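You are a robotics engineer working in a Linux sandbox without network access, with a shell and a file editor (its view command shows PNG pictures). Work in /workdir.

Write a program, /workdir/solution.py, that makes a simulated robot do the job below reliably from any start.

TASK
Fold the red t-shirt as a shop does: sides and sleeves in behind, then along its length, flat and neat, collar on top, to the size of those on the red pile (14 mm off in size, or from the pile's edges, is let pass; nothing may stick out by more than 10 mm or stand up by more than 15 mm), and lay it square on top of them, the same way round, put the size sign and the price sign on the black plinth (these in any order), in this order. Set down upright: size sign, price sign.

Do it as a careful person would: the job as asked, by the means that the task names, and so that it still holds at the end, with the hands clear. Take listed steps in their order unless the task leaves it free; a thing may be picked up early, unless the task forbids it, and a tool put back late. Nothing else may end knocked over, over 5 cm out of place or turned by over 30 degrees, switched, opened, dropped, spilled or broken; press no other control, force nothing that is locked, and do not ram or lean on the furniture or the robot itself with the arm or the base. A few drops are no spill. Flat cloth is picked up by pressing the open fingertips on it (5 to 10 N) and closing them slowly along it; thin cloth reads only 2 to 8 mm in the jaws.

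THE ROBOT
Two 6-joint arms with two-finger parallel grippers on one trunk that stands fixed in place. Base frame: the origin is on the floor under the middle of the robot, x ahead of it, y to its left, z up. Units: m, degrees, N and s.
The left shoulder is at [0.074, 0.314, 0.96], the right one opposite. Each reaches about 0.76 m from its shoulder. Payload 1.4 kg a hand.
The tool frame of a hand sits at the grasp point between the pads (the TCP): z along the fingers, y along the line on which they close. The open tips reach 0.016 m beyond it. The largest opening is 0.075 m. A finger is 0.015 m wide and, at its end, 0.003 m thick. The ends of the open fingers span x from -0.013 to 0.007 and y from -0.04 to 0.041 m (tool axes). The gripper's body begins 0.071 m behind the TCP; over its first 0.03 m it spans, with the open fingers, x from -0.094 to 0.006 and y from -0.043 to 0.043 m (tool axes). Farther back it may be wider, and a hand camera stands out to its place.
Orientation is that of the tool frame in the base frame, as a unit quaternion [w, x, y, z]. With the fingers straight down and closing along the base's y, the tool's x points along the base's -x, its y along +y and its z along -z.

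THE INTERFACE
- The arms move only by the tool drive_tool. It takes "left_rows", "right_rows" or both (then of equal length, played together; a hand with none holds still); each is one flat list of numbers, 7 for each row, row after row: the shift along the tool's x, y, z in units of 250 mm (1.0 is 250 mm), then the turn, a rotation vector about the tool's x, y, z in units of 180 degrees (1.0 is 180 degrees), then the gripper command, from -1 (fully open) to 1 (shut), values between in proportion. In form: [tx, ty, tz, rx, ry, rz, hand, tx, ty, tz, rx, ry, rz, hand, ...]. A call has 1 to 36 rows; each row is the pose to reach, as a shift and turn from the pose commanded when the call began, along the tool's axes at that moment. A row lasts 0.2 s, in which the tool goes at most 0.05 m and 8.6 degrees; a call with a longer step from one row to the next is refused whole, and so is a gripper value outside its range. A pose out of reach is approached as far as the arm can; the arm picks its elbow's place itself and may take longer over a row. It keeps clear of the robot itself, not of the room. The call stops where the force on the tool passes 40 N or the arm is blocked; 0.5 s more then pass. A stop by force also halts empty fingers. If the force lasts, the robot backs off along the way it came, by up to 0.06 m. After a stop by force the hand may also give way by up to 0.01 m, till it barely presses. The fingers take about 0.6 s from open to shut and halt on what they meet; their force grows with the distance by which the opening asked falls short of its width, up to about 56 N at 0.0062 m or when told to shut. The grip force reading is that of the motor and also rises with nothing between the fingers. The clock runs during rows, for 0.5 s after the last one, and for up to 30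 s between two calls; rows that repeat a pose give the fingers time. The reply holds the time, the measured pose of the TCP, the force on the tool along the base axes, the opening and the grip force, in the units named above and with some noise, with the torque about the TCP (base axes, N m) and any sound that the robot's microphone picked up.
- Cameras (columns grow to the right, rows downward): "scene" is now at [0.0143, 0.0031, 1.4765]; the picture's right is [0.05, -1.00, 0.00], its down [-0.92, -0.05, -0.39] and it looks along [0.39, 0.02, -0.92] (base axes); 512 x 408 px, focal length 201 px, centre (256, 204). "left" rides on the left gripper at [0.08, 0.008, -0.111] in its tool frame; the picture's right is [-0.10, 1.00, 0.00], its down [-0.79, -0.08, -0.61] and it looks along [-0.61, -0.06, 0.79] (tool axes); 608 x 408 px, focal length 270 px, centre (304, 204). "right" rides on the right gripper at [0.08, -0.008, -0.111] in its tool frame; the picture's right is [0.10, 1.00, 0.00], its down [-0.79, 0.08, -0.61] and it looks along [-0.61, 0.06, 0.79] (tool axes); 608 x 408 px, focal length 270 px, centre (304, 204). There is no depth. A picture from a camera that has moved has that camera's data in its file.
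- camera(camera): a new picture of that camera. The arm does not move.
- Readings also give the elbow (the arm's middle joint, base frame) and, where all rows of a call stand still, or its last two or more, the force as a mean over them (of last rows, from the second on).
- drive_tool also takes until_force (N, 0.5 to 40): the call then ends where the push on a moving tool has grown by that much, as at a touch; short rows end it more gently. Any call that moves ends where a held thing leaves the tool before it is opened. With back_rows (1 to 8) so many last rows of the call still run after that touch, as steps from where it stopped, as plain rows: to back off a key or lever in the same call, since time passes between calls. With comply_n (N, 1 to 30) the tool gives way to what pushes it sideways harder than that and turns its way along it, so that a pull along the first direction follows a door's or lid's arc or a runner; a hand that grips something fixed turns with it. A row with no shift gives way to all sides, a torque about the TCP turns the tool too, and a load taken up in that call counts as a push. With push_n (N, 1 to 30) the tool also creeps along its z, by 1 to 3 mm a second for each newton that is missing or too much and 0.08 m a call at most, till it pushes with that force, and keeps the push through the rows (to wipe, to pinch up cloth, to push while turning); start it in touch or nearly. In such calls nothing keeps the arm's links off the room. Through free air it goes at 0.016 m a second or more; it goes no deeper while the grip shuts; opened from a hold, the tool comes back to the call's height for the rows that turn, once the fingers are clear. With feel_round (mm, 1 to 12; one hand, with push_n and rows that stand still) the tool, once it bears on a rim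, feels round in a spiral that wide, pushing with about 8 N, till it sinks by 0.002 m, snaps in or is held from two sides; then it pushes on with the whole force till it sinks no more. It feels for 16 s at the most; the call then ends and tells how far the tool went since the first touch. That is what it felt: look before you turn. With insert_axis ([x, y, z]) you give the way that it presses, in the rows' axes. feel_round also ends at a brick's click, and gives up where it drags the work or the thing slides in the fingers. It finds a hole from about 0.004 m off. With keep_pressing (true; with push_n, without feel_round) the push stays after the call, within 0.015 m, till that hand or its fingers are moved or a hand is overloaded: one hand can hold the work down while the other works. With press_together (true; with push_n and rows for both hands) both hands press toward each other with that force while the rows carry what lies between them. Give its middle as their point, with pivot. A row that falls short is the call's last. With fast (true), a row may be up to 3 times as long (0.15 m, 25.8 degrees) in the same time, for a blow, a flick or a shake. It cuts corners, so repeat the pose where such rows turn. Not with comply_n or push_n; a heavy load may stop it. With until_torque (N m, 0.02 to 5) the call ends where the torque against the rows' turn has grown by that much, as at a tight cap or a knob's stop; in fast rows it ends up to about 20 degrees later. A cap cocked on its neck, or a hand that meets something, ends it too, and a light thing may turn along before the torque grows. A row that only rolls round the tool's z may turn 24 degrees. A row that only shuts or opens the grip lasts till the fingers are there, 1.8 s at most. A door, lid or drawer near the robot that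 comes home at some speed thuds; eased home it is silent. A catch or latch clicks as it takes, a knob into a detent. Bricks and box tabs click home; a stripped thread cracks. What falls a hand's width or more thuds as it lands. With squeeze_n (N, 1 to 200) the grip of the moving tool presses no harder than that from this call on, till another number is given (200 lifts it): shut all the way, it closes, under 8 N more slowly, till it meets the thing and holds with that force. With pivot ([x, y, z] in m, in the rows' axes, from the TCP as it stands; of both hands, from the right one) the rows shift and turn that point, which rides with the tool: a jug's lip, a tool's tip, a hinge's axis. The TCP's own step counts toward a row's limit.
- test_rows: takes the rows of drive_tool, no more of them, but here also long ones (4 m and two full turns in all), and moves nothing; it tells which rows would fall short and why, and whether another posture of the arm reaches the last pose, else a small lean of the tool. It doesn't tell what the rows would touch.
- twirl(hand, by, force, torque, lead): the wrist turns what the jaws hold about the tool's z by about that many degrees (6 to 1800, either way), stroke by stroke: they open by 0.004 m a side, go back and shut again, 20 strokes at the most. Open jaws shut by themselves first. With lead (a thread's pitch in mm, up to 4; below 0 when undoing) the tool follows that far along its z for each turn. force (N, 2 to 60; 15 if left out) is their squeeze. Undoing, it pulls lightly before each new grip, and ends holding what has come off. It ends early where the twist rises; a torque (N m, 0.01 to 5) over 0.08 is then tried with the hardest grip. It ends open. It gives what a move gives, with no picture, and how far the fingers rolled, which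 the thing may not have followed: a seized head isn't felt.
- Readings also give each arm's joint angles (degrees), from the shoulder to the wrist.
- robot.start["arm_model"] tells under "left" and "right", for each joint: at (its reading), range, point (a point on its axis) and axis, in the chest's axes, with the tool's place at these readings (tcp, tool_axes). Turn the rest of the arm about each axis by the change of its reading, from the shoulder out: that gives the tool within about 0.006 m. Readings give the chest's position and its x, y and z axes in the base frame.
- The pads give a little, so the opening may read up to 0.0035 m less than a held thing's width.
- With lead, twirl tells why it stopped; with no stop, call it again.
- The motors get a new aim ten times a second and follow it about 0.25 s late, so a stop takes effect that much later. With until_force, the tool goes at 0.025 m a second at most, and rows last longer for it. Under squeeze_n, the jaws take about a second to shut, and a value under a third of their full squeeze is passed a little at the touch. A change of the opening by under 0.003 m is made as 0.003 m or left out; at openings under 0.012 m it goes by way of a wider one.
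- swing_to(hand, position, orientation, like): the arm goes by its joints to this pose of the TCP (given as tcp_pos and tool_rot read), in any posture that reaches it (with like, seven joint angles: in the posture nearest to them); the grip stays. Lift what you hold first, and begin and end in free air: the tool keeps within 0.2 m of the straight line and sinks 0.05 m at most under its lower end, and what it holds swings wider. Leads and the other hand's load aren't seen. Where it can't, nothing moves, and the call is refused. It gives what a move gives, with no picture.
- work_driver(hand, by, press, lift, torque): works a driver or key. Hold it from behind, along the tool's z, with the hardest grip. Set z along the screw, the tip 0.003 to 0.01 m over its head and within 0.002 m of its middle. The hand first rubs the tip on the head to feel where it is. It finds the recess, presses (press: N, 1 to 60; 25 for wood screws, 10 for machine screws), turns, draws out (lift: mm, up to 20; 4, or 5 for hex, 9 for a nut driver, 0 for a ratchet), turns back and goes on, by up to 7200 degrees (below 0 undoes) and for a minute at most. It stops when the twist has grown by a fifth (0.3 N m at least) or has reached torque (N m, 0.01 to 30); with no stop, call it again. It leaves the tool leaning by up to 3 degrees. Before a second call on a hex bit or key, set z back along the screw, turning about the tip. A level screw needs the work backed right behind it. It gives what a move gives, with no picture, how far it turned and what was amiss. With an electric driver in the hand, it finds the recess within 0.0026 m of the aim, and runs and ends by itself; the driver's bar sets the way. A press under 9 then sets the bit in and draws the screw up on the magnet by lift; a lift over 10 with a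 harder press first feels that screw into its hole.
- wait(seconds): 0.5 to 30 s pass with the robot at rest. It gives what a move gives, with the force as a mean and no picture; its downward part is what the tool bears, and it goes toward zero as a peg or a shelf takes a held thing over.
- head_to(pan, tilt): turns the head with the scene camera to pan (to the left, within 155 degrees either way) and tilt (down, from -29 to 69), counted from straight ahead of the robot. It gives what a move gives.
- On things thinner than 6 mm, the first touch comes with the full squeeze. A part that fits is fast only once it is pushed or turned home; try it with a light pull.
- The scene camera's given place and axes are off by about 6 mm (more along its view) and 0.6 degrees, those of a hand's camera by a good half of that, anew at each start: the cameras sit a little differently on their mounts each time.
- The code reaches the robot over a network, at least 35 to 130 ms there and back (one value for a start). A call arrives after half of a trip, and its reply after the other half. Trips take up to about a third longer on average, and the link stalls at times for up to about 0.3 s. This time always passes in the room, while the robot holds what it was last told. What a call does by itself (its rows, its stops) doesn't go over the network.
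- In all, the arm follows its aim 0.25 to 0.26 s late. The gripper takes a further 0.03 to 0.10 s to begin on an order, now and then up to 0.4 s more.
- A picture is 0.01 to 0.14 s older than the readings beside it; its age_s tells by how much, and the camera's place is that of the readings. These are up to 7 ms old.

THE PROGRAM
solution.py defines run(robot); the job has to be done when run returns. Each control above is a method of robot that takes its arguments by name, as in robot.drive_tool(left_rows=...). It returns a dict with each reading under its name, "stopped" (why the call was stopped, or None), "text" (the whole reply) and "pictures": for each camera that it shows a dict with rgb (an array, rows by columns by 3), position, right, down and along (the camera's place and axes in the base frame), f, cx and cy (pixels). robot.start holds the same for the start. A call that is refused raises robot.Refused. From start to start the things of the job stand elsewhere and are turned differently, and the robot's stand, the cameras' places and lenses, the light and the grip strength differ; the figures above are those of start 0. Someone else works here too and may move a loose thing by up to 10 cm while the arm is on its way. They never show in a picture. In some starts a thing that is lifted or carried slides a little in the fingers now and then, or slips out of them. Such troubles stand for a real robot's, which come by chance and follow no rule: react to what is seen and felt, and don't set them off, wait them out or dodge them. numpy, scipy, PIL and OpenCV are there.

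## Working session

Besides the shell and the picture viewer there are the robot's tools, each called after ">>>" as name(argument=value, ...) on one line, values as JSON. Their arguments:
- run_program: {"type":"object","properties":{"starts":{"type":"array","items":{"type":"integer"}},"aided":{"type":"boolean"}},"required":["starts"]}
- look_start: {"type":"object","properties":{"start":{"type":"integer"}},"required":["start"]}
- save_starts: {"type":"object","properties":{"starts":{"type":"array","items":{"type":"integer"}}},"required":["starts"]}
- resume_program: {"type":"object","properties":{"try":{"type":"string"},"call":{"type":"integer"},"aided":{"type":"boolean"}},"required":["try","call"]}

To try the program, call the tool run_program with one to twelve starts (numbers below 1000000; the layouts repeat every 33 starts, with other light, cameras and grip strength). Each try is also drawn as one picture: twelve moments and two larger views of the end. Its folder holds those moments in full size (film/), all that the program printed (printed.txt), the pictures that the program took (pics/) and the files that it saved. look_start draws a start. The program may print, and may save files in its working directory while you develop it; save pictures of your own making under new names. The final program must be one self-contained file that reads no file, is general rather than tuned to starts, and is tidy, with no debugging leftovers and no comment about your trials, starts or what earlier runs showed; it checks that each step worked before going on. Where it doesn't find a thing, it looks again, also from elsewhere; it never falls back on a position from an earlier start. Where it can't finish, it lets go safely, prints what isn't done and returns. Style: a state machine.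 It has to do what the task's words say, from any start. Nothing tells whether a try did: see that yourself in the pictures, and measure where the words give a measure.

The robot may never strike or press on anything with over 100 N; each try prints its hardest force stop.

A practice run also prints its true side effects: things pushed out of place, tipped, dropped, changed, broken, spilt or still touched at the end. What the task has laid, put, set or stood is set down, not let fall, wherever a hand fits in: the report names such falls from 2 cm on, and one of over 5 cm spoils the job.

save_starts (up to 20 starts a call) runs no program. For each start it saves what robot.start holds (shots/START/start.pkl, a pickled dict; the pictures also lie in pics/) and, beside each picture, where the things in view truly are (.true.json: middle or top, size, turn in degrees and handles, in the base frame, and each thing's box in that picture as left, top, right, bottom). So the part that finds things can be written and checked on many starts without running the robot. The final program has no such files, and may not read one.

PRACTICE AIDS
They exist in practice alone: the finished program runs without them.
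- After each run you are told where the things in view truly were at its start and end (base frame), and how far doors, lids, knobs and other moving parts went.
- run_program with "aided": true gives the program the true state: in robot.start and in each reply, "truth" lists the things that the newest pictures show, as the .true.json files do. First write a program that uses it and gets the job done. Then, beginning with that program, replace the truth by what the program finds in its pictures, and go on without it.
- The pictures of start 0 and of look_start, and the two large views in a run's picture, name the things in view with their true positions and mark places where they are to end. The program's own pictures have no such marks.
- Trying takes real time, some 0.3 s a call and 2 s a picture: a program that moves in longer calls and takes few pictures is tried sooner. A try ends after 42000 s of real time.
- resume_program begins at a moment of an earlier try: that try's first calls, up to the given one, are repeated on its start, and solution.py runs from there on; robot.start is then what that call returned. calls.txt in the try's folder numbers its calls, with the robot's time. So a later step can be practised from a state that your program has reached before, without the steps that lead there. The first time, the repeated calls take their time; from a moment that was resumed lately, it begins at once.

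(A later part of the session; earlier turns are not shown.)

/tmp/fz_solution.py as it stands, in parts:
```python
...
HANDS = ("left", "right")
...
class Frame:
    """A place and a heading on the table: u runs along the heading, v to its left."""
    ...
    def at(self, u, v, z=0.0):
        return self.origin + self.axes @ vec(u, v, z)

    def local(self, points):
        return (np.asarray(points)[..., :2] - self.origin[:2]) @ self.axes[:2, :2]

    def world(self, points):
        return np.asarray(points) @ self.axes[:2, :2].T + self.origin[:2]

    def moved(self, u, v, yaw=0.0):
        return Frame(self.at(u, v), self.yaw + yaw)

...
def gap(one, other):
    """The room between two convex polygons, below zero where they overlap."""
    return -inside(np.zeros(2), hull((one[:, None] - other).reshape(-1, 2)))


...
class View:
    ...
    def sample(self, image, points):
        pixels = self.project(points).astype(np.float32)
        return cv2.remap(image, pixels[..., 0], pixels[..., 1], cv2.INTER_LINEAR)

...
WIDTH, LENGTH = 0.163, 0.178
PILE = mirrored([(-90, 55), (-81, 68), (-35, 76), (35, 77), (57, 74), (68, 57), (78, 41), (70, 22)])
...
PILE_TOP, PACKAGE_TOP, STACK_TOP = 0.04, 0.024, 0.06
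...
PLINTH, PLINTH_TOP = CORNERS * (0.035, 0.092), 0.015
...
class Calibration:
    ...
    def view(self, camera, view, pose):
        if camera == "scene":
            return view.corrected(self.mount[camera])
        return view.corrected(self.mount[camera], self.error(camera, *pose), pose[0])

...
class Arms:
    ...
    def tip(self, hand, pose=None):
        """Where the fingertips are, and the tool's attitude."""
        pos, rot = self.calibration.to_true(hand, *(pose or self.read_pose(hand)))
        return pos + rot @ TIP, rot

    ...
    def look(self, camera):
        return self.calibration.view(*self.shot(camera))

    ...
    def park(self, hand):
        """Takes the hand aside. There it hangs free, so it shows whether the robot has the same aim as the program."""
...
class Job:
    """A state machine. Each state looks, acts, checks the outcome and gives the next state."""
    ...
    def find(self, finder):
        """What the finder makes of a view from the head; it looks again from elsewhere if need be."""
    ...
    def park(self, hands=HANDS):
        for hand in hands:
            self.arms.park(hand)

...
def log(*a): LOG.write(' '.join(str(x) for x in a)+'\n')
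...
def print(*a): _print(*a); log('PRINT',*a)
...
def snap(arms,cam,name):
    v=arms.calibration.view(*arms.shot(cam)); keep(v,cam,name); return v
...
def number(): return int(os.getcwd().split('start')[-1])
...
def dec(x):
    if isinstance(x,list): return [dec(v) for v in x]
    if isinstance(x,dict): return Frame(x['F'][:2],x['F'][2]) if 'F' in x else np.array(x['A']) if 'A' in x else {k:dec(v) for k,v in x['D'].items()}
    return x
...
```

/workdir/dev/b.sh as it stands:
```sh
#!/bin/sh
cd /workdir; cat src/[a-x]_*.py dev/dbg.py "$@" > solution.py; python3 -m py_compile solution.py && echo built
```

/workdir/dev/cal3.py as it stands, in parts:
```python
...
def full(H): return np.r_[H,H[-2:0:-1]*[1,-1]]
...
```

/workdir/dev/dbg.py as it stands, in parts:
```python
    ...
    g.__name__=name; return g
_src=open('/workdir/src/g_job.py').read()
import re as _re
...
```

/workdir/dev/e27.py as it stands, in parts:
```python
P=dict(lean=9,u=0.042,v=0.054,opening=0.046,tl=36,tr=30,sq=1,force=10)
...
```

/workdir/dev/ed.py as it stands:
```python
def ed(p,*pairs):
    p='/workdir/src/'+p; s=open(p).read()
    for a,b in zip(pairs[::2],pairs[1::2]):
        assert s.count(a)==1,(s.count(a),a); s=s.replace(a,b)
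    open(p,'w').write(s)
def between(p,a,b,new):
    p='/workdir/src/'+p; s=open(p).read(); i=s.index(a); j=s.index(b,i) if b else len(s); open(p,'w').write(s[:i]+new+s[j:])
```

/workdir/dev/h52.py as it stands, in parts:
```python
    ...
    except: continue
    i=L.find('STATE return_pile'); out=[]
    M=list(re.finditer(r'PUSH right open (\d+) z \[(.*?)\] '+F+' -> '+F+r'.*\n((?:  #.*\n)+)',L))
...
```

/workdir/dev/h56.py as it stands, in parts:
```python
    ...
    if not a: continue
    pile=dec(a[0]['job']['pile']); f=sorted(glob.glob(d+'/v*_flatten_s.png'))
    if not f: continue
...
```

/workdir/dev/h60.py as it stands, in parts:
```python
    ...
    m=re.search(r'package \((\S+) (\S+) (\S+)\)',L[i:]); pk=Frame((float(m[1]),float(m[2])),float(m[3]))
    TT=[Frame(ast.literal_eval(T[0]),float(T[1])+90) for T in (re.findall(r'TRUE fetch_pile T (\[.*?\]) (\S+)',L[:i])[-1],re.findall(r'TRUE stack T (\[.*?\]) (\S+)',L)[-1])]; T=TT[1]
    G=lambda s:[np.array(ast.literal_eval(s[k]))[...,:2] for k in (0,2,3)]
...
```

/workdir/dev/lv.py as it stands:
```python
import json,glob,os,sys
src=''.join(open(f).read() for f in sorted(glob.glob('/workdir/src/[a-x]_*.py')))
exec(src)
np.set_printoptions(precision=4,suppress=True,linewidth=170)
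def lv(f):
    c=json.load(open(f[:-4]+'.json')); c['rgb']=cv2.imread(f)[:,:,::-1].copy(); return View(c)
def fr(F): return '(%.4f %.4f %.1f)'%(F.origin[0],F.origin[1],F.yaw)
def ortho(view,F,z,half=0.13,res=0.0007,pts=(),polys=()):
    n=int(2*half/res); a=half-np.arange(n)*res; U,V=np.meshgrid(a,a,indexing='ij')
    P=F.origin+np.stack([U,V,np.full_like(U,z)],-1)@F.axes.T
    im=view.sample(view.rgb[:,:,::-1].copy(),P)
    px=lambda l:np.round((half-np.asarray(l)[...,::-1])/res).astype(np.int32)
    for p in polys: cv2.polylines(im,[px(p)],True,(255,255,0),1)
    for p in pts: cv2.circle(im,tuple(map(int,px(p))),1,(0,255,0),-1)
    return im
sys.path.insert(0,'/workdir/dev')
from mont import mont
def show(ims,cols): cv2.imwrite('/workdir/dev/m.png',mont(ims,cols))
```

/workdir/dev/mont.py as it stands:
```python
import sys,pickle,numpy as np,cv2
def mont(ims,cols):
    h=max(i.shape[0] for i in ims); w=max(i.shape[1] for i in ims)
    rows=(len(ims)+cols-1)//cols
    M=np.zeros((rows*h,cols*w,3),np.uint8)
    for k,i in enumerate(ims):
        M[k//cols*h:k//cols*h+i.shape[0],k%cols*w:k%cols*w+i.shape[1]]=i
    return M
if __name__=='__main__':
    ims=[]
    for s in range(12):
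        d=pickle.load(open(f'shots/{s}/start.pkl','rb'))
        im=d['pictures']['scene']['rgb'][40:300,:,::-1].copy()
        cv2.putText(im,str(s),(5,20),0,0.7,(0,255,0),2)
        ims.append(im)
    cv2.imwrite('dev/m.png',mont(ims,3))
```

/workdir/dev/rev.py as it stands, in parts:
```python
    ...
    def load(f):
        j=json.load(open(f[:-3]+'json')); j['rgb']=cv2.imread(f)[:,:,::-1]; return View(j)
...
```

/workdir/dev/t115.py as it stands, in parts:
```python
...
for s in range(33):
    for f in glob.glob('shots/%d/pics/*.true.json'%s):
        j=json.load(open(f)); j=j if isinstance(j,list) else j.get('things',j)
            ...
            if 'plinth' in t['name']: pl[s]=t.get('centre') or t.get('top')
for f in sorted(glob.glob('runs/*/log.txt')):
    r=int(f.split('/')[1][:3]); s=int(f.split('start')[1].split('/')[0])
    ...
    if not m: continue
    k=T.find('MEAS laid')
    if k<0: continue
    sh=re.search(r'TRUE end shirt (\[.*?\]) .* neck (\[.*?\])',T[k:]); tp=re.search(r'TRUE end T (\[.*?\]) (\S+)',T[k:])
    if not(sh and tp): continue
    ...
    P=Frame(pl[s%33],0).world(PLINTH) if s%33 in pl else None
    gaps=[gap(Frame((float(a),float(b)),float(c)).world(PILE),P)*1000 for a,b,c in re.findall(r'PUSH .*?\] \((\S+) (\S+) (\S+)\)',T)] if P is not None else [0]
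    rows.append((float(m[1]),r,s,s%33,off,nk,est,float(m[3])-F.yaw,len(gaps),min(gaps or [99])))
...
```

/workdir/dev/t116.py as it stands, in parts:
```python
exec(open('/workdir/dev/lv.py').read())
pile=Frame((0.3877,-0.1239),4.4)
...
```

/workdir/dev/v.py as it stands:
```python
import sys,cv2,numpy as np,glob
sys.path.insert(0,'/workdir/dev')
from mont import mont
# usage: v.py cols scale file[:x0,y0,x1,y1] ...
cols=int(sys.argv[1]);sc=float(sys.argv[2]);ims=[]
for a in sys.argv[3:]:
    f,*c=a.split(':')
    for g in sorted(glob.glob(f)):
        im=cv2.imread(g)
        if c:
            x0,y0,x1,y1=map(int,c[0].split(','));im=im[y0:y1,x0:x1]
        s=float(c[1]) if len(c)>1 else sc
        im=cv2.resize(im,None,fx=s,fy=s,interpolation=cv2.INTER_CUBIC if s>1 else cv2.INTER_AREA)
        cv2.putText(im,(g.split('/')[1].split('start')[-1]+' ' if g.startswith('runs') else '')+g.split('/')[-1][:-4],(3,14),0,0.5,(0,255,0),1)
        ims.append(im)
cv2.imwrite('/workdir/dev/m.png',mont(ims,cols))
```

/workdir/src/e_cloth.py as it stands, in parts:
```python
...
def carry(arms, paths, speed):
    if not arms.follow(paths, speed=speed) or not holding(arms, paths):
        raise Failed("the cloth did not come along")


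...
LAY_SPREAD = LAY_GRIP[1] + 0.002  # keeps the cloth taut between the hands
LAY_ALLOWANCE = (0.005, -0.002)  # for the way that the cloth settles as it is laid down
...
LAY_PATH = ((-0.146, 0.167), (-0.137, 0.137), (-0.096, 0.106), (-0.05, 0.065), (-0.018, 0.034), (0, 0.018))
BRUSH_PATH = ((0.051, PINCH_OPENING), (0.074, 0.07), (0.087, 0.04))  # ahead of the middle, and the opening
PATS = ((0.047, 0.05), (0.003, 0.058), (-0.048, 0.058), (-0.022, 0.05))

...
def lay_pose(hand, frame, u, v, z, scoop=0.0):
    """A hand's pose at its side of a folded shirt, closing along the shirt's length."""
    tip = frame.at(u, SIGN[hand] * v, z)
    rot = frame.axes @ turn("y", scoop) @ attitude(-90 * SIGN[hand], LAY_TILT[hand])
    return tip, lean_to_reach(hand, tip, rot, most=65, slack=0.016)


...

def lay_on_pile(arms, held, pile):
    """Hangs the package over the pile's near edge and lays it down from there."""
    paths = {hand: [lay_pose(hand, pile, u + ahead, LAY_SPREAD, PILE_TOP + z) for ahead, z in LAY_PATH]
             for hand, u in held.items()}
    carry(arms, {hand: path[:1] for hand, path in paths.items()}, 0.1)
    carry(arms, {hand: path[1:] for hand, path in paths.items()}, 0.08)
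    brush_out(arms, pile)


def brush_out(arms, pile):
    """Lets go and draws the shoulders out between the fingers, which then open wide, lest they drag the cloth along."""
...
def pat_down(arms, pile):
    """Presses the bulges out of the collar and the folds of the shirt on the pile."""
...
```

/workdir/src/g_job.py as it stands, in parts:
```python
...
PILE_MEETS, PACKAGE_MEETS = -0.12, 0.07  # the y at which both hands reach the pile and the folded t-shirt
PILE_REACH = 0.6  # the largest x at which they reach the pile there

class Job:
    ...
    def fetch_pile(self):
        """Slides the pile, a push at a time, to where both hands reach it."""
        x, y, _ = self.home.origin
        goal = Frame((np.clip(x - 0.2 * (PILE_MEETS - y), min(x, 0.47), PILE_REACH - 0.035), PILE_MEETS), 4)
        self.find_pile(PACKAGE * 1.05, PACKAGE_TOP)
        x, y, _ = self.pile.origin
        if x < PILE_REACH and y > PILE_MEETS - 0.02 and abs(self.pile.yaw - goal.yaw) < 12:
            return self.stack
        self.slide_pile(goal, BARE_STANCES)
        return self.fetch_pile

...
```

>>> resume_program(try="114_start40018", call=223, aided=true)

```text
start 40018: the program ran to its end; ended at 444 s after 29 calls; force stops 0; side effects: tee pile was pushed out of place; picture: runs/120_start40018/film.png
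truly, at the start (base frame, m): red t-shirt middle [0.473, -0.021, 0.742], its own corners (two of the hem, then the upper outer ends) [[0.327, -0.194, 0.742], [0.265, 0.068, 0.745], [0.511, 0.202, 0.743], [0.607, -0.205, 0.743]], the middle of its top edge [0.63, 0.016, 0.742], 100% lying open; size sign middle [0.247, 0.277, 0.761], turned -47.0 degrees; black plinth top [0.265, -0.39, 0.755], turned -90.0 degrees; price sign middle [0.406, 0.27, 0.761], turned -65.0 degrees; folded red t-shirt middle [0.406, -0.48, 0.77], turned -93.0 degrees; folded red t-shirt middle [0.403, -0.48, 0.75], turned -95.0 degrees
truly, at the end (base frame, m): red t-shirt middle [0.377, -0.137, 0.79], its own corners (two of the hem, then the upper outer ends) [[0.438, -0.118, 0.79], [0.439, -0.161, 0.793], [0.398, -0.094, 0.794], [0.384, -0.161, 0.788]], the middle of its top edge [0.446, -0.149, 0.782], 28% lying open; size sign middle [0.312, 0.359, 0.761], turned 0.0 degrees; black plinth top [0.265, -0.39, 0.755], turned -90.0 degrees; folded red t-shirt middle [0.401, -0.114, 0.77], turned -89.0 degrees; folded red t-shirt middle [0.396, -0.116, 0.75], turned -88.0 degrees
(0.3877 -0.1239 4.4)
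held [-10.  -3.  25.] neck [ 42. -14.  32.] T [0.39, -0.124, 0.77]
brushed [-8. -2. 22.] neck [ 63. -13.  13.] T [0.39, -0.124, 0.77]
pat50 [-8. -2. 22.] neck [ 63. -13.  13.] T [0.39, -0.124, 0.77]
   tilt 0 [(89, [6.0, -5.0, -1.3]), (89, [4.7, -0.6, -0.8])]
pat20 [-8. -2. 21.] neck [ 63. -13.  13.] T [0.39, -0.124, 0.77]
   tilt 0 [(61, [0.1, -0.3, 1.9]), (59, [-0.3, -0.7, 2.1])]
pat12 [-8. -2. 20.] neck [ 63. -14.  13.] T [0.39, -0.124, 0.77]
   tilt 0 [(54, [2.8, -3.7, 1.7]), (52, [-0.4, -0.5, 5.9])]
pat8 [-8. -2. 20.] neck [ 63. -14.  13.] T [0.39, -0.124, 0.77]
   tilt 0 [(51, [-2.9, 3.1, 6.2]), (50, [-1.8, -3.0, 9.9])]
pat4 [-21. -15.  18.] neck [ 49. -26.  12.] T [0.396, -0.119, 0.77]
   tilt 0 [(50, [-2.8, 2.3, 7.2]), (46, [-4.1, -5.7, 17.4])]
pat1 [-25. -24.  17.] neck [ 45. -35.  12.] T [0.401, -0.115, 0.77]
   tilt 0 [(49, [-3.4, 0.8, 11.3]), (42, [-1.9, -7.5, 18.2])]
pat50 [-24. -23.  20.] neck [ 45. -35.  12.] T [0.401, -0.114, 0.77]
   tilt 0 [(88, [0.5, -0.6, -2.6]), (88, [-0.4, -0.3, -3.2])]
Not done: folding the t-shirt, laying it on the pile, standing the signs on the plinth
```

```bash
cd /workdir && python3 dev/v.py 2 1.2 "runs/120_*/v*_pat_[lr].png"
```

```text
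(no output)
```

View /workdir/dev/m.png

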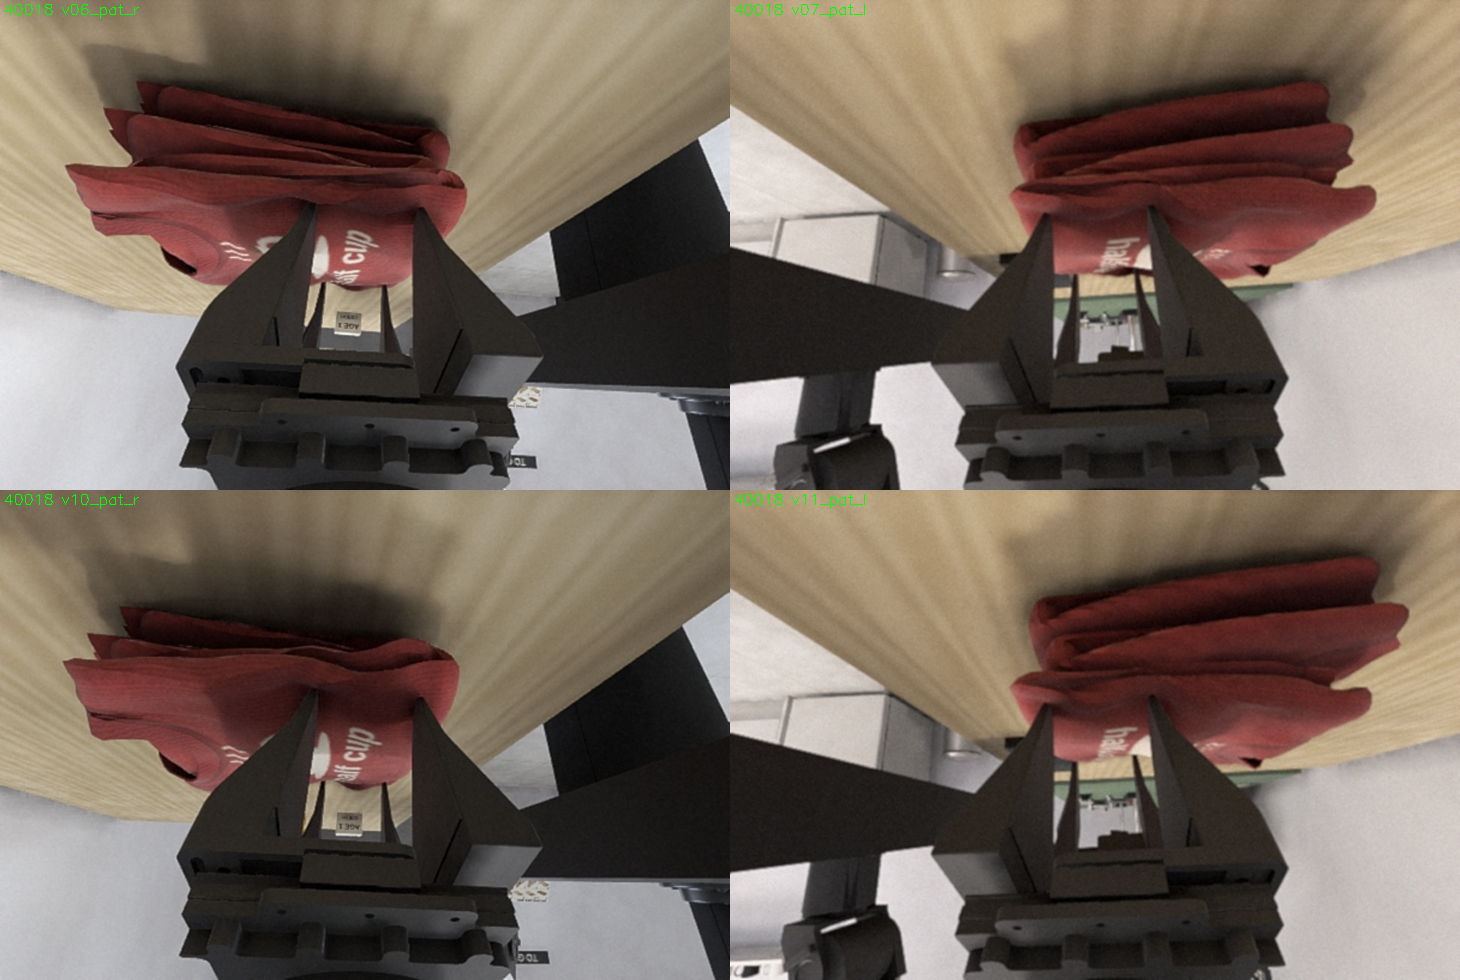

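```bash
cd /workdir && cat > dev/t117.py <<'EOF'
exec(open('/workdir/dev/lv.py').read())
import re
rows=[]
for f in sorted(glob.glob('runs/*/log.txt')):
    r=int(f.split('/')[1][:3]); s=int(f.split('start')[1].split('/')[0])
    if r<int(sys.argv[1]): continue
    T=open(f).read(); k=T.find('MEAS laid')
    if k<0: continue
    a=re.findall(r'TRUE stack shirt (\[.*?\]) top (\S+)',T); at=re.findall(r'TRUE stack T (\[.*?\])',T)
    b=re.search(r'TRUE end shirt (\[.*?\]) top (\S+)',T[k:]); bt=re.search(r'TRUE end T (\[.*?\])',T[k:])
    if not(a and at and b and bt): continue
    A=lambda x:np.array(eval(x))*1000
    rows.append((A(at[-1])[0],r,s,(A(a[-1][0])-A(at[-1]))[:2],(A(b[1])-A(a[-1][0]))[:2],(A(bt[1])-A(at[-1]))[:2],a[-1][1],b[2]))
for x in sorted(rows,key=lambda x:x[0]): print('x %.0f %d %d off %s dshirt %s dpile %s top %s %s'%x)
EOF
python3 dev/t117.py 85
```

```text
x 429 89 3059 off [-17.   2.] dshirt [0. 0.] dpile [0. 0.] top 0.815 0.808
x 431 96 4016 off [-8.  2.] dshirt [0. 0.] dpile [0. 0.] top 0.813 0.806
x 433 96 4019 off [-3. -4.] dshirt [ 0. -1.] dpile [0. 0.] top 0.815 0.808
x 433 113 4217 off [-9. -3.] dshirt [0. 0.] dpile [0. 0.] top 0.812 0.807
x 436 113 4214 off [-7. -3.] dshirt [-1.  0.] dpile [0. 0.] top 0.811 0.81
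x 443 112 4107 off [-9.  2.] dshirt [0. 0.] dpile [0. 0.] top 0.813 0.811
x 445 89 3127 off [-7.  1.] dshirt [0. 0.] dpile [0. 0.] top 0.814 0.806
x 452 112 4104 off [-9. -1.] dshirt [0. 0.] dpile [0. 0.] top 0.812 0.81
x 459 96 4022 off [-10.  -1.] dshirt [0. 1.] dpile [0. 0.] top 0.813 0.807
x 463 113 4220 off [-7.  1.] dshirt [ 0. -1.] dpile [ 0. -1.] top 0.813 0.807
x 467 112 4122 off [-10.   0.] dshirt [0. 0.] dpile [0. 0.] top 0.814 0.806
x 470 112 4110 off [-17.  -4.] dshirt [0. 0.] dpile [0. 0.] top 0.815 0.808
x 470 113 4223 off [ 0. -3.] dshirt [ 0. -1.] dpile [0. 0.] top 0.82 0.811
x 473 113 4232 off [-4.  3.] dshirt [ 0. -1.] dpile [0. 0.] top 0.817 0.811
x 477 96 4001 off [-4.  3.] dshirt [-1.  0.] dpile [0. 0.] top 0.813 0.808
x 477 96 4025 off [-1.  1.] dshirt [0. 0.] dpile [0. 0.] top 0.815 0.809
x 480 89 3011 off [-6.  3.] dshirt [0. 0.] dpile [0. 0.] top 0.812 0.809
x 480 96 4028 off [-3. -2.] dshirt [0. 0.] dpile [0. 0.] top 0.814 0.807
x 481 89 3133 off [-11.   3.] dshirt [0. 0.] dpile [0. 0.] top 0.817 0.809
x 485 113 4226 off [-4. -4.] dshirt [0. 0.] dpile [0. 0.] top 0.813 0.807
x 486 112 4113 off [-9.  1.] dshirt [0. 0.] dpile [0. 0.] top 0.815 0.807
x 493 89 3063 off [-1.  2.] dshirt [0. 0.] dpile [0. 0.] top 0.82 0.81
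x 501 112 4119 off [-8. -1.] dshirt [-1.  0.] dpile [ 0. -1.] top 0.816 0.812
x 504 113 4205 off [-9. -6.] dshirt [0. 0.] dpile [0. 0.] top 0.822 0.81
x 508 112 4101 off [-11.   0.] dshirt [0. 0.] dpile [0. 0.] top 0.811 0.807
x 508 112 4116 off [-9.  0.] dshirt [1. 0.] dpile [0. 0.] top 0.812 0.807
x 510 96 4007 off [-7.  4.] dshirt [ 0. -1.] dpile [0. 0.] top 0.813 0.808
x 521 89 3042 off [-6.  2.] dshirt [0. 0.] dpile [0. 0.] top 0.812 0.805
x 522 112 4128 off [-4. -1.] dshirt [0. 0.] dpile [0. 0.] top 0.811 0.808
x 522 112 4131 off [-9. -1.] dshirt [0. 0.] dpile [0. 0.] top 0.817 0.808
x 527 96 4000 off [-9.  0.] dshirt [0. 0.] dpile [0. 0.] top 0.817 0.813
x 528 113 4201 off [-5. -5.] dshirt [0. 0.] dpile [0. 0.] top 0.818 0.812
x 529 113 4202 off [-10.   4.] dshirt [0. 0.] dpile [0. 0.] top 0.811 0.806
x 530 89 3080 off [-9. -1.] dshirt [0. 0.] dpile [0. 0.] top 0.813 0.807
x 532 96 4004 off [-9. -2.] dshirt [0. 0.] dpile [0. 0.] top 0.818 0.808
x 534 89 3052 off [-6.  1.] dshirt [0. 1.] dpile [0. 0.] top 0.814 0.809
x 542 112 4125 off [-7.  1.] dshirt [ 0. -1.] dpile [0. 0.] top 0.815 0.809
x 543 89 3003 off [-7.  1.] dshirt [0. 0.] dpile [0. 0.] top 0.816 0.811
x 544 113 4229 off [-7. -5.] dshirt [0. 0.] dpile [0. 0.] top 0.813 0.807
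x 546 89 3107 off [-8. -4.] dshirt [ 0. -1.] dpile [0. 0.] top 0.814 0.81
x 550 112 4132 off [-5. -6.] dshirt [0. 0.] dpile [0. 0.] top 0.819 0.811
x 551 113 4208 off [-9. -3.] dshirt [1. 0.] dpile [0. 0.] top 0.811 0.808
x 564 89 3139 off [-16.  -3.] dshirt [0. 1.] dpile [0. 0.] top 0.813 0.807
x 564 96 4031 off [-8. -1.] dshirt [1. 0.] dpile [0. 0.] top 0.814 0.806
x 567 96 4010 off [-4. -1.] dshirt [ 1. -1.] dpile [0. 0.] top 0.82 0.806
x 568 96 4013 off [-9.  3.] dshirt [1. 0.] dpile [0. 0.] top 0.812 0.807
x 569 89 3155 off [-8.  4.] dshirt [ 0. -1.] dpile [0. 0.] top 0.811 0.808
x 587 113 4211 off [-6. -1.] dshirt [0. 0.] dpile [0. 0.] top 0.81 0.808
```

```bash
cd /workdir && cat > dev/t118.py <<'EOF'
exec(open('/workdir/dev/lv.py').read())
import re
def near_fold(view,pile,vs=np.linspace(-0.04,0.04,21)):
    us=np.arange(-0.125,-0.064,0.001)
    pts=np.array([[pile.at(u,v,0.05) for v in vs] for u in us])
    rgb=view.rgb.astype(np.float32)
    prof=view.sample(rgb[...,0]-rgb[...,1],pts).mean(1)
    prof/=prof[-12:].max()
    return us,prof
rows=[];P=[]
for f in sorted(glob.glob('runs/*/log.txt')):
    r=int(f.split('/')[1][:3]); s=int(f.split('start')[1].split('/')[0])
    if r<int(sys.argv[1]): continue
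    T=open(f).read(); k=T.find('MEAS laid')
    if k<0: continue
    m=re.findall(r'STATE flatten .* pile \((\S+) (\S+) (\S+)\)',T)
    b=re.search(r'TRUE end shirt (\[.*?\]) .* neck (\[.*?\])',T[k:]); tp=re.search(r'TRUE end T (\[.*?\]) (\S+)',T[k:])
    g=glob.glob(f[:-7]+'v*_flatten_s.png')
    if not(m and b and tp and g): continue
    sz=re.findall(r'package .* size \[(\S+) ',T)[-1]
    m=list(map(float,m[-1])); F=Frame(eval(tp[1]),float(tp[2])+90); off=F.local(np.array(eval(b[1])))*1000; nk=F.local(np.array(eval(b[2])))*1000
    us,p=near_fold(lv(g[-1]),Frame(m[:2],m[2])); P.append(p)
    e=[us[np.nonzero(p<t)[0].max()]*1000 for t in (0.7,0.8,0.85)]
    rows.append((off[0],nk[0],float(sz),r,s,m[0]*1000,*e))
A=np.array(rows); o=np.argsort(A[:,0])
for x in A[o]: print(x.round().astype(int))
for c in (6,7,8): print(np.corrcoef(A[:,0],A[:,c])[0,1],A[:,c].mean(),A[:,c].std(),(A[:,c]-A[:,0]).std())
im=np.full((400,900,3),255,np.uint8)
for p,x in zip(P,rows):
    c=(0,0,255) if x[0]<-14 else (255,0,0) if x[0]>-3.5 else (170,170,170)
    cv2.polylines(im,[np.column_stack([np.arange(len(p))*14+20,380-p*330]).astype(np.int32)],False,c,1)
for k in range(5,61,10): cv2.putText(im,str(-125+k),(k*14+5,395),0,0.4,(0,0,0))
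cv2.imwrite('dev/m.png',im)
EOF
python3 dev/t118.py 85
```

```text
[ -17   72  163  112 4110  466 -102  -97  -96]
[ -17   70  166   89 3059  442 -104  -97  -95]
[ -16   75  175   89 3139  561 -103 -100  -98]
[ -11   73  170  112 4101  509 -107  -99  -95]
[ -10   74  173   89 3133  493 -103  -91  -89]
[ -10   72  167  112 4122  467  -98  -89  -87]
[ -10   81  173   96 4022  449 -106  -99  -93]
[ -10   71  167  113 4205  500 -105  -92  -89]
[  -9   75  173  113 4202  531 -111  -98  -92]
[  -9   72  171  113 4217  432 -105 -100  -95]
[  -9   81  169   96 4004  535 -105  -90  -87]
[  -9   80  173  112 4131  517 -109 -101  -90]
[  -9   80  169   89 3080  534 -109  -94  -90]
[  -9   73  169  112 4104  446 -106  -98  -86]
[  -9   79  176   96 4000  526 -108  -99  -96]
[  -9   72  165  112 4119  502 -105  -98  -92]
[  -9   78  163  112 4107  440 -105  -94  -88]
[  -9   78  177  112 4113  485 -107 -100  -91]
[  -9   74  168   89 3107  547 -111  -99  -95]
[  -8   81  169  113 4208  554 -109 -101  -97]
[  -8   80  169  113 4214  450 -104  -96  -92]
[  -8   74  165  112 4116  505 -109  -95  -90]
[  -8   78  176   96 4013  565 -114  -93  -90]
[  -8   75  168   89 3155  564 -112 -104  -97]
[  -8   79  175   96 4016  445 -104  -94  -91]
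[  -8   81  176  113 4229  545 -108  -95  -89]
[  -7   83  175   96 4031  567 -108  -99  -92]
[  -7   86  174   89 3127  451 -108 -100  -90]
[  -7   75  165  112 4125  541 -108  -98  -86]
[  -7   83  172  113 4220  453 -103  -97  -93]
[  -7   79  177   89 3003  541 -111 -104  -88]
[  -6   72  170   96 4007  502 -107  -97  -93]
[  -6   73  181  113 4211  584 -111  -96  -91]
[  -6   81  169  112 4132  549 -107 -101  -94]
[  -6   83  176   89 3011  468 -110 -103  -96]
[  -6   78  168   89 3052  528 -109 -101  -93]
[  -6   85  174   89 3042  518 -110 -107 -105]
[  -5   80  174  113 4201  543 -110 -104  -88]
[  -5   86  170  113 4226  490 -106  -99  -95]
[  -5   81  173   96 4001  465 -107  -96  -91]
[  -4   87  168  112 4128  517 -108  -99  -87]
[  -4   79  173  113 4232  461 -108  -99  -86]
[  -4   75  175   96 4019  435 -107 -103  -98]
[  -3   81  171   96 4010  572 -107  -97  -87]
[  -3   72  171   96 4028  484 -108 -103  -85]
[  -1   82  177   96 4025  481 -104  -82  -77]
[  -1   84  174  113 4223  478 -108 -103 -100]
[  -1   91  179   89 3063  499 -107 -103  -99]
-0.341093227065235 -107.10416666666664 2.9100371083926455 5.218853162343963
-0.15654906273721622 -97.99999999999999 4.490731195102497 6.077468873271552
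0.16285167492599495 -91.74999999999999 4.750000000000002 5.397926197282562
```

View /workdir/dev/m.png

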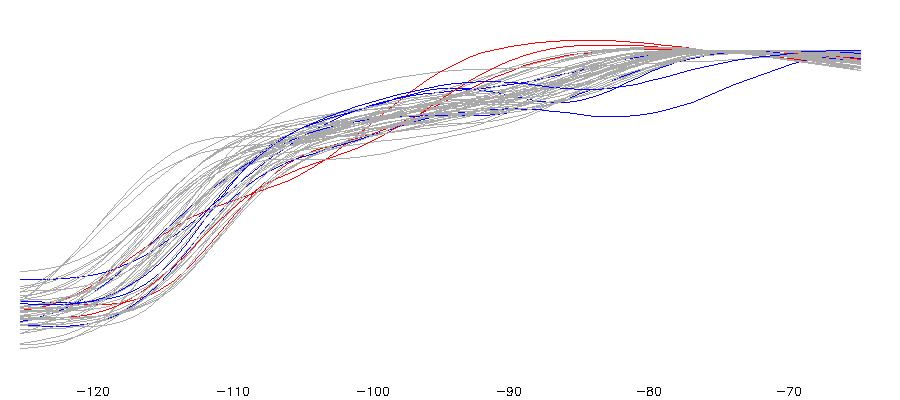

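```bash
cd /workdir && python3 - <<'EOF'
s=open('dev/t118.py').read()
s=s.replace("rgb[...,0]-rgb[...,1]","rgb.sum(-1)")
s=s.replace("e=[us[np.nonzero(p<t)[0].max()]*1000 for t in (0.7,0.8,0.85)]",
"""V=lv(g[-1]); e=[]
    for vs in (np.linspace(-0.04,0.04,21),np.linspace(0.01,0.05,11),np.linspace(-0.05,-0.01,11)):
        us,q=near_fold(V,Frame(m[:2],m[2]),vs); e.append(us[ndimage.gaussian_filter1d(q,2,order=1).argmax()]*1000)
    e.append(ndimage.gaussian_filter1d(p,2,order=1).max()*1000)""")
s=s.replace("380-p*330","380-p*220")
open('dev/t118.py','w').write(s)
EOF
python3 dev/t118.py 85
```

```text
[ -17   72  163  112 4110  466  -98  -98  -98   60]
[ -17   70  166   89 3059  442  -98  -96  -98   61]
[ -16   75  175   89 3139  561 -101 -101 -100   61]
[ -11   73  170  112 4101  509  -94  -91  -96   29]
[ -10   74  173   89 3133  493  -91  -90  -91   48]
[ -10   72  167  112 4122  467  -89  -89  -89   46]
[ -10   81  173   96 4022  449  -93  -93  -93   29]
[ -10   71  167  113 4205  500  -91  -91  -91   35]
[  -9   75  173  113 4202  531  -91  -89  -93   37]
[  -9   72  171  113 4217  432  -93  -92  -93   32]
[  -9   81  169   96 4004  535  -89  -88  -89   43]
[  -9   80  173  112 4131  517  -89  -90  -89   34]
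[  -9   80  169   89 3080  534  -91  -90  -92   38]
[  -9   73  169  112 4104  446  -87  -88  -87   40]
[  -9   79  176   96 4000  526  -94  -94  -95   40]
[  -9   72  165  112 4119  502  -90  -89  -90   30]
[  -9   78  163  112 4107  440  -88  -88  -88   39]
[  -9   78  177  112 4113  485  -91  -90  -93   27]
[  -9   74  168   89 3107  547  -93  -91  -93   42]
[  -8   81  169  113 4208  554  -93  -92  -93   36]
[  -8   80  169  113 4214  450  -91  -93  -90   36]
[  -8   74  165  112 4116  505  -90  -89  -89   34]
[  -8   78  176   96 4013  565  -91  -89  -92   36]
[  -8   75  168   89 3155  564  -87  -83  -89   20]
[  -8   79  175   96 4016  445  -90  -88  -90   39]
[  -8   81  176  113 4229  545  -89  -91  -88   47]
[  -7   83  175   96 4031  567  -91  -90  -91   40]
[  -7   86  174   89 3127  451  -89  -88  -89   34]
[  -7   75  165  112 4125  541  -87  -85  -87   32]
[  -7   83  172  113 4220  453  -90  -98  -91   36]
[  -7   79  177   89 3003  541  -89 -102  -89   35]
[  -6   72  170   96 4007  502  -92  -87  -94   25]
[  -6   73  181  113 4211  584  -89  -87  -91   31]
[  -6   81  169  112 4132  549  -87  -86  -87   30]
[  -6   83  176   89 3011  468  -88  -85  -89   23]
[  -6   78  168   89 3052  528  -90  -84  -91   26]
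[  -6   85  174   89 3042  518  -89  -90  -89   38]
[  -5   80  174  113 4201  543  -88 -101  -88   38]
[  -5   86  170  113 4226  490  -91  -91  -91   39]
[  -5   81  173   96 4001  465  -89  -86  -91   30]
[  -4   87  168  112 4128  517  -87  -85  -88   33]
[  -4   79  173  113 4232  461  -86  -84  -86   44]
[  -4   75  175   96 4019  435  -87  -87  -86   32]
[  -3   81  171   96 4010  572  -87  -87  -87   35]
[  -3   72  171   96 4028  484  -85  -85  -86   38]
[  -1   82  177   96 4025  481  -81  -80  -81   43]
[  -1   84  174  113 4223  478  -83  -81  -83   33]
[  -1   91  179   89 3063  499  -87 -102  -87   38]
0.8540006874834215 -89.87499999999999 3.5155902776063095 1.8835016665731448
0.448618098242366 -89.87499999999999 5.07290597192576 4.683833149475023
0.8156185707986637 -90.22916666666664 3.595364975291878 2.1441126692162507
```

View /workdir/dev/m.png

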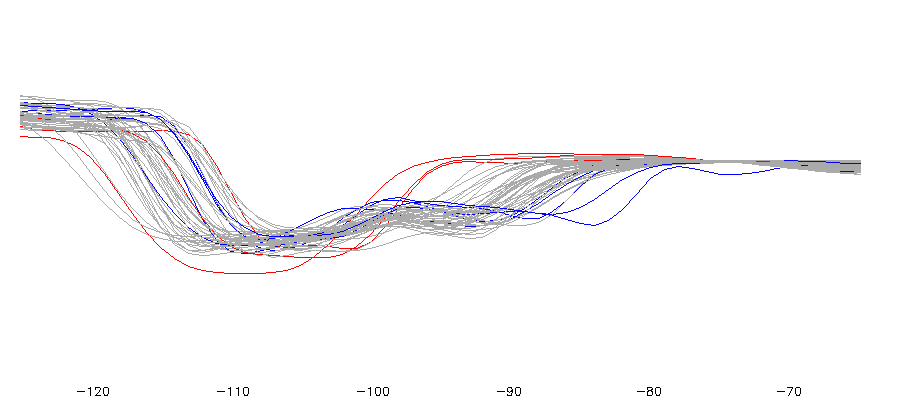

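```bash
cd /workdir && cp -r src old/src114 && python3 - <<'EOF'
exec(open('/workdir/dev/ed.py').read())
ed('e_cloth.py','''def lay_on_pile(arms, held, pile):
    """Hangs the package over the pile's near edge and lays it down from there."""
    paths = {hand: [lay_pose(hand, pile, u + ahead, LAY_SPREAD, PILE_TOP + z) for ahead, z in LAY_PATH]
             for hand, u in held.items()}
    carry(arms, {hand: path[:1] for hand, path in paths.items()}, 0.1)
    carry(arms, {hand: path[1:] for hand, path in paths.items()}, 0.08)
    brush_out(arms, pile)
''','''def overhang(view, pile):
    """How far the shirt's fold, which is brighter than the side of the pile, hangs over the pile's near edge."""
    us = np.arange(-0.115, -0.07, 0.001)
    points = np.array([[pile.at(u, v, PILE_TOP + 0.01) for v in np.linspace(-0.04, 0.04, 21)] for u in us])
    steps = ndimage.gaussian_filter1d(view.sample(view.rgb.astype(np.float32), points).mean((1, 2)), 2, order=1)
    borders = us[(steps == ndimage.maximum_filter1d(steps, 7)) & (steps > 0.4 * steps.max())]
    return -LENGTH / 2 - borders[-1] if len(borders) else 0.0


def lay_on_pile(arms, held, pile):
    """Hangs the package over the pile's near edge, lays it down from there and draws it flush with that edge."""
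    aim = pile.moved(*LAY_ALLOWANCE)

    def carry_along(way, speed):
        carry(arms, {hand: [lay_pose(hand, aim, u + ahead, LAY_SPREAD, PILE_TOP + z) for ahead, z in way]
                     for hand, u in held.items()}, speed)

    carry_along(LAY_PATH[:1], 0.1)
    carry_along(LAY_PATH[1:], 0.08)
    excess = overhang(arms.look("scene"), pile)
    if excess > 0.004:
        carry_along([(min(excess, 0.02), LAY_PATH[-1][1])], 0.04)
    brush_out(arms, aim)
''')
EOF
cat > dev/e42.py <<'EOF'
def where(a,tag):
    v=snap(a,'scene',tag); s=TRUTH['red t-shirt']; t=TRUTH['folded red t-shirtT']
    print(tag,((np.array(s['centre'])-t['centre'])*1000).round(),'neck',((np.array(s['neck'])-t['centre'])*1000).round(),'T',t['centre'],'top',s['top_z'],'overhang %.0f'%(overhang(v,PILEF[0])*1000)); return v
PILEF=[None]
def run(robot):
    j=Job(robot); a=j.arms
    f=[f for f in sorted(glob.glob('/workdir/runs/*_start%d/states.json'%number()))][0]
    s=[s for s in json.load(open(f)) if s['state']=='flatten'][-1]
    j.__dict__.update({k:dec(v) for k,v in s['job'].items()}); a.calibration.__dict__.update(dec(s['cal'])); a.opening={h:0 for h in HANDS}
    pile=PILEF[0]=j.pile; aim=pile.moved(*LAY_ALLOWANCE)
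    e=overhang(where(a,'held'),pile)
    if e>0.004:
        carry(a,{h:[lay_pose(h,aim,aim.local(a.tip(h)[0])[0]+0.001+min(e,0.02),LAY_SPREAD,PILE_TOP+LAY_PATH[-1][1])] for h in HANDS},0.04); where(a,'drawn')
    brush_out(a,aim); where(a,'brushed'); pat_down(a,pile); j.park(); where(a,'parked')
EOF
dev/b.sh dev/e42.py; python3 - <<'EOF'
s=open('/workdir/dev/t118.py').read()
a=s.index("V=lv(g[-1])"); b=s.index("    rows.append")
s=s[:a]+"e=[overhang(lv(g[-1]),Frame(m[:2],m[2]))*1000]*3\n"+s[b:]
s=s.replace("for x in A[o]: print(x.round().astype(int))","print(A[o][:,[0,6]].round().astype(int).T)")
import sys; sys.argv=['',85]
import os; os.chdir('/workdir'); exec(s)
EOF
```

```text
built
[[-17 -17 -16 -11 -10 -10 -10 -10  -9  -9  -9  -9  -9  -9  -9  -9  -9  -9  -9  -8  -8  -8  -8  -8  -8  -8  -7  -7  -7  -7  -7  -6  -6  -6  -6  -6  -6  -5  -5  -5  -4
   -4  -4  -3  -3  -1  -1  -1]
 [  9   9  12   5   2   0   4   2   2   4   0   0   2  -2   5   1  -1   2   4   4   2   1   2  -2   1   0   2   0  -2   1   0   3   0  -2  -1   1   0  -1   2   0  -2
   -3  -2  -2  -4  -8  -6  -2]]
-0.8540006874834212 0.874999999999987 3.5155902776063113 6.708362879669793
-0.8540006874834212 0.874999999999987 3.5155902776063113 6.708362879669793
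-0.8540006874834212 0.874999999999987 3.5155902776063113 6.708362879669793
```

>>> resume_program(try="112_start4110", call=228, aided=true)

```text
start 4110: the program ran to its end; ended at 487 s after 17 calls; force stops 0; side effects: tee pile was pushed out of place; picture: runs/121_start4110/film.png
truly, at the start (base frame, m): red t-shirt middle [0.509, -0.09, 0.742], its own corners (two of the hem, then the upper outer ends) [[0.317, -0.212, 0.742], [0.337, 0.057, 0.745], [0.611, 0.112, 0.743], [0.581, -0.305, 0.743]], the middle of its top edge [0.669, -0.102, 0.742], 100% lying open; size sign middle [0.367, 0.215, 0.761], turned 1.0 degrees; black plinth top [0.365, -0.44, 0.755], turned -90.0 degrees; price sign middle [0.372, 0.287, 0.761], turned 145.0 degrees; folded red t-shirt middle [0.52, -0.454, 0.77], turned -72.0 degrees; folded red t-shirt middle [0.517, -0.447, 0.75], turned -75.0 degrees
truly, at the end (base frame, m): red t-shirt middle [0.453, -0.139, 0.791], its own corners (two of the hem, then the upper outer ends) [[0.507, -0.133, 0.789], [0.524, -0.161, 0.792], [0.455, -0.089, 0.795], [0.472, -0.164, 0.786]], the middle of its top edge [0.539, -0.14, 0.783], 29% lying open; size sign middle [0.494, 0.377, 0.761], turned -1.0 degrees; black plinth top [0.365, -0.44, 0.755], turned -90.0 degrees; price sign middle [0.372, 0.35, 0.761], turned 180.0 degrees
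held [-18.  -4.  25.] neck [42. -5. 30.] T [0.47, -0.135, 0.77] top 0.831 overhang 3
brushed [-16.  -4.  22.] neck [67. -4. 12.] T [0.47, -0.135, 0.77] top 0.815 overhang 6
parked [-17.  -4.  21.] neck [69. -5. 13.] T [0.47, -0.135, 0.77] top 0.809 overhang 10
```

>>> resume_program(try="113_start4220", call=200, aided=true)

```text
start 4220: the program ran to its end; ended at 445 s after 17 calls; force stops 0; side effects: tee pile was pushed out of place; picture: runs/122_start4220/film.png
truly, at the start (base frame, m): red t-shirt middle [0.433, 0.02, 0.742], its own corners (two of the hem, then the upper outer ends) [[0.256, -0.122, 0.742], [0.245, 0.147, 0.745], [0.512, 0.233, 0.743], [0.529, -0.185, 0.743]], the middle of its top edge [0.593, 0.027, 0.742], 100% lying open; size sign middle [0.266, 0.31, 0.761], turned 3.0 degrees; black plinth top [0.265, -0.39, 0.755], turned -90.0 degrees; price sign middle [0.389, 0.278, 0.761], turned 78.0 degrees; folded red t-shirt middle [0.46, -0.44, 0.77], turned -112.0 degrees; folded red t-shirt middle [0.457, -0.44, 0.75], turned -114.0 degrees
truly, at the end (base frame, m): red t-shirt middle [0.456, -0.122, 0.791], its own corners (two of the hem, then the upper outer ends) [[0.515, -0.101, 0.792], [0.51, -0.121, 0.789], [0.482, -0.079, 0.794], [0.459, -0.154, 0.789]], the middle of its top edge [0.548, -0.113, 0.784], 29% lying open; size sign middle [0.266, 0.31, 0.761], turned 3.0 degrees; black plinth top [0.265, -0.39, 0.755], turned -90.0 degrees; price sign middle [0.373, 0.36, 0.761], turned 0.0 degrees
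held [-10.   0.  26.] neck [56.  5. 30.] T [0.463, -0.123, 0.77] top 0.834 overhang -2
brushed [-7.  1. 23.] neck [86. 10. 15.] T [0.463, -0.123, 0.77] top 0.813 overhang -1
parked [-7.  2. 21.] neck [85. 11. 14.] T [0.463, -0.124, 0.77] top 0.806 overhang -0
```

```bash
cd /workdir && python3 - <<'EOF'
exec(open('/workdir/dev/ed.py').read())
ed('e_cloth.py','PILE_TOP + 0.01) for v in','PILE_TOP + 0.017) for v in','(-0.048, 0.058), (-0.022, 0.05))','(-0.045, 0.054), (-0.022, 0.05))')
ed('g_job.py','PILE_REACH = 0.6  # the largest x at which they reach the pile there','PILE_NEAREST, PILE_FARTHEST = 0.425, 0.6  # the range of x in which they work well on the pile there',
'''        goal = Frame((np.clip(x - 0.2 * (PILE_MEETS - y), min(x, 0.47), PILE_REACH - 0.035), PILE_MEETS), 4)
''','''        x = max(x - 0.2 * (PILE_MEETS - y), min(x, 0.47))
        goal = Frame((np.clip(x, PILE_NEAREST + 0.03, PILE_FARTHEST - 0.035), PILE_MEETS), 4)
''','if x < PILE_REACH and y','if PILE_NEAREST < x < PILE_FARTHEST and y')
EOF
cat > dev/t119.py <<'EOF'
exec(open('/workdir/dev/lv.py').read())
import re
pl={}
for s in range(33):
    for f in glob.glob('shots/%d/pics/*.true.json'%s):
        j=json.load(open(f)); j=j if isinstance(j,list) else j.get('things',j)
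        for t in j:
            if 'plinth' in t['name']: pl[s]=t.get('centre') or t.get('top')
rows=[]
for f in sorted(glob.glob('runs/*/log.txt')):
    r=int(f.split('/')[1][:3]); s=int(f.split('start')[1].split('/')[0])
    if r<int(sys.argv[1]): continue
    T=open(f).read(); k=T.find('STATE return_pile')
    if k<0 or not os.path.exists(f[:-7]+'states.json'): continue
    S=json.load(open(f[:-7]+'states.json'))[-1]['job']; F=lambda n:Frame(S[n]['F'][:2],S[n]['F'][2])
    P=F('plinth').world(PLINTH); home=F('home')
    fs=[Frame((float(a),float(b)),float(c)) for a,b,c in re.findall(r'PUSH .*?\] \((\S+) (\S+) (\S+)\)',T[k:])]+[F('pile')]
    rows.append((min(gap(x.world(PILE),P) for x in fs),s%33,r,s,fr(home),round(gap(home.world(PILE),P)*1000),[round(gap(x.world(PILE),P)*1000) for x in fs]))
for x in sorted(rows)[:int(sys.argv[2])]: print(*x[1:])
print(sorted(set(range(33))-{x[1] for x in rows}))
EOF
python3 dev/t119.py 72 14; cat dev/fz.sh
```

```text
23 89 3059 (0.4484 -0.4782 -28.1) 33 [147, 80, 35, 5]
0 89 3003 (0.5701 -0.2775 -14.9) 24 [50, 8]
30 112 4122 (0.5056 -0.4303 1.5) 14 [44, 11, 11, 13, 9]
23 96 4016 (0.4492 -0.4798 -28.1) 29 [146, 78, 42, 9]
0 112 4125 (0.5708 -0.2808 -15.0) 25 [54, 9]
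23 113 4214 (0.4452 -0.4809 -28.5) 30 [150, 83, 46, 13]
15 112 4107 (0.4566 -0.4109 -6.5) 8 [49, 33, 14]
26 113 4217 (0.4391 -0.4690 -33.5) 39 [193, 117, 47, 14]
8 96 4001 (0.5526 -0.5298 -20.2) 18 [156, 69, 25, 24, 18]
12 112 4104 (0.4615 -0.3169 7.6) 20 [19, 22, 24]
31 89 3133 (0.5326 -0.3035 -6.0) 27 [46, 20, 23]
8 89 3011 (0.5579 -0.5300 -19.3) 17 [156, 26, 27, 21]
26 96 4019 (0.4438 -0.4691 -33.4) 38 [198, 80, 52, 22]
18 112 4110 (0.5180 -0.4438 18.1) 20 [130, 53, 24, 25]
[1, 13, 19, 22, 28]
#!/bin/sh
# fuzzed dry runs: dev/fz.sh first last
cd /workdir; dev/b.sh >/dev/null; cp solution.py /tmp/fz_solution.py
seq $1 $2 | SOL=/tmp/fz_solution.py OMP_NUM_THREADS=1 OPENBLAS_NUM_THREADS=1 xargs -P2 -I{} sh -c 'python3 dev/fake.py {} 1 2>&1 | uniq | cut -c1-130 | tr "\n" ";" > /tmp/fz_{}.txt'
for k in $(seq $1 $2); do grep -vE "^The job is done.;[0-9]+ END t [0-9.]+;$" /tmp/fz_$k.txt; done; true
```

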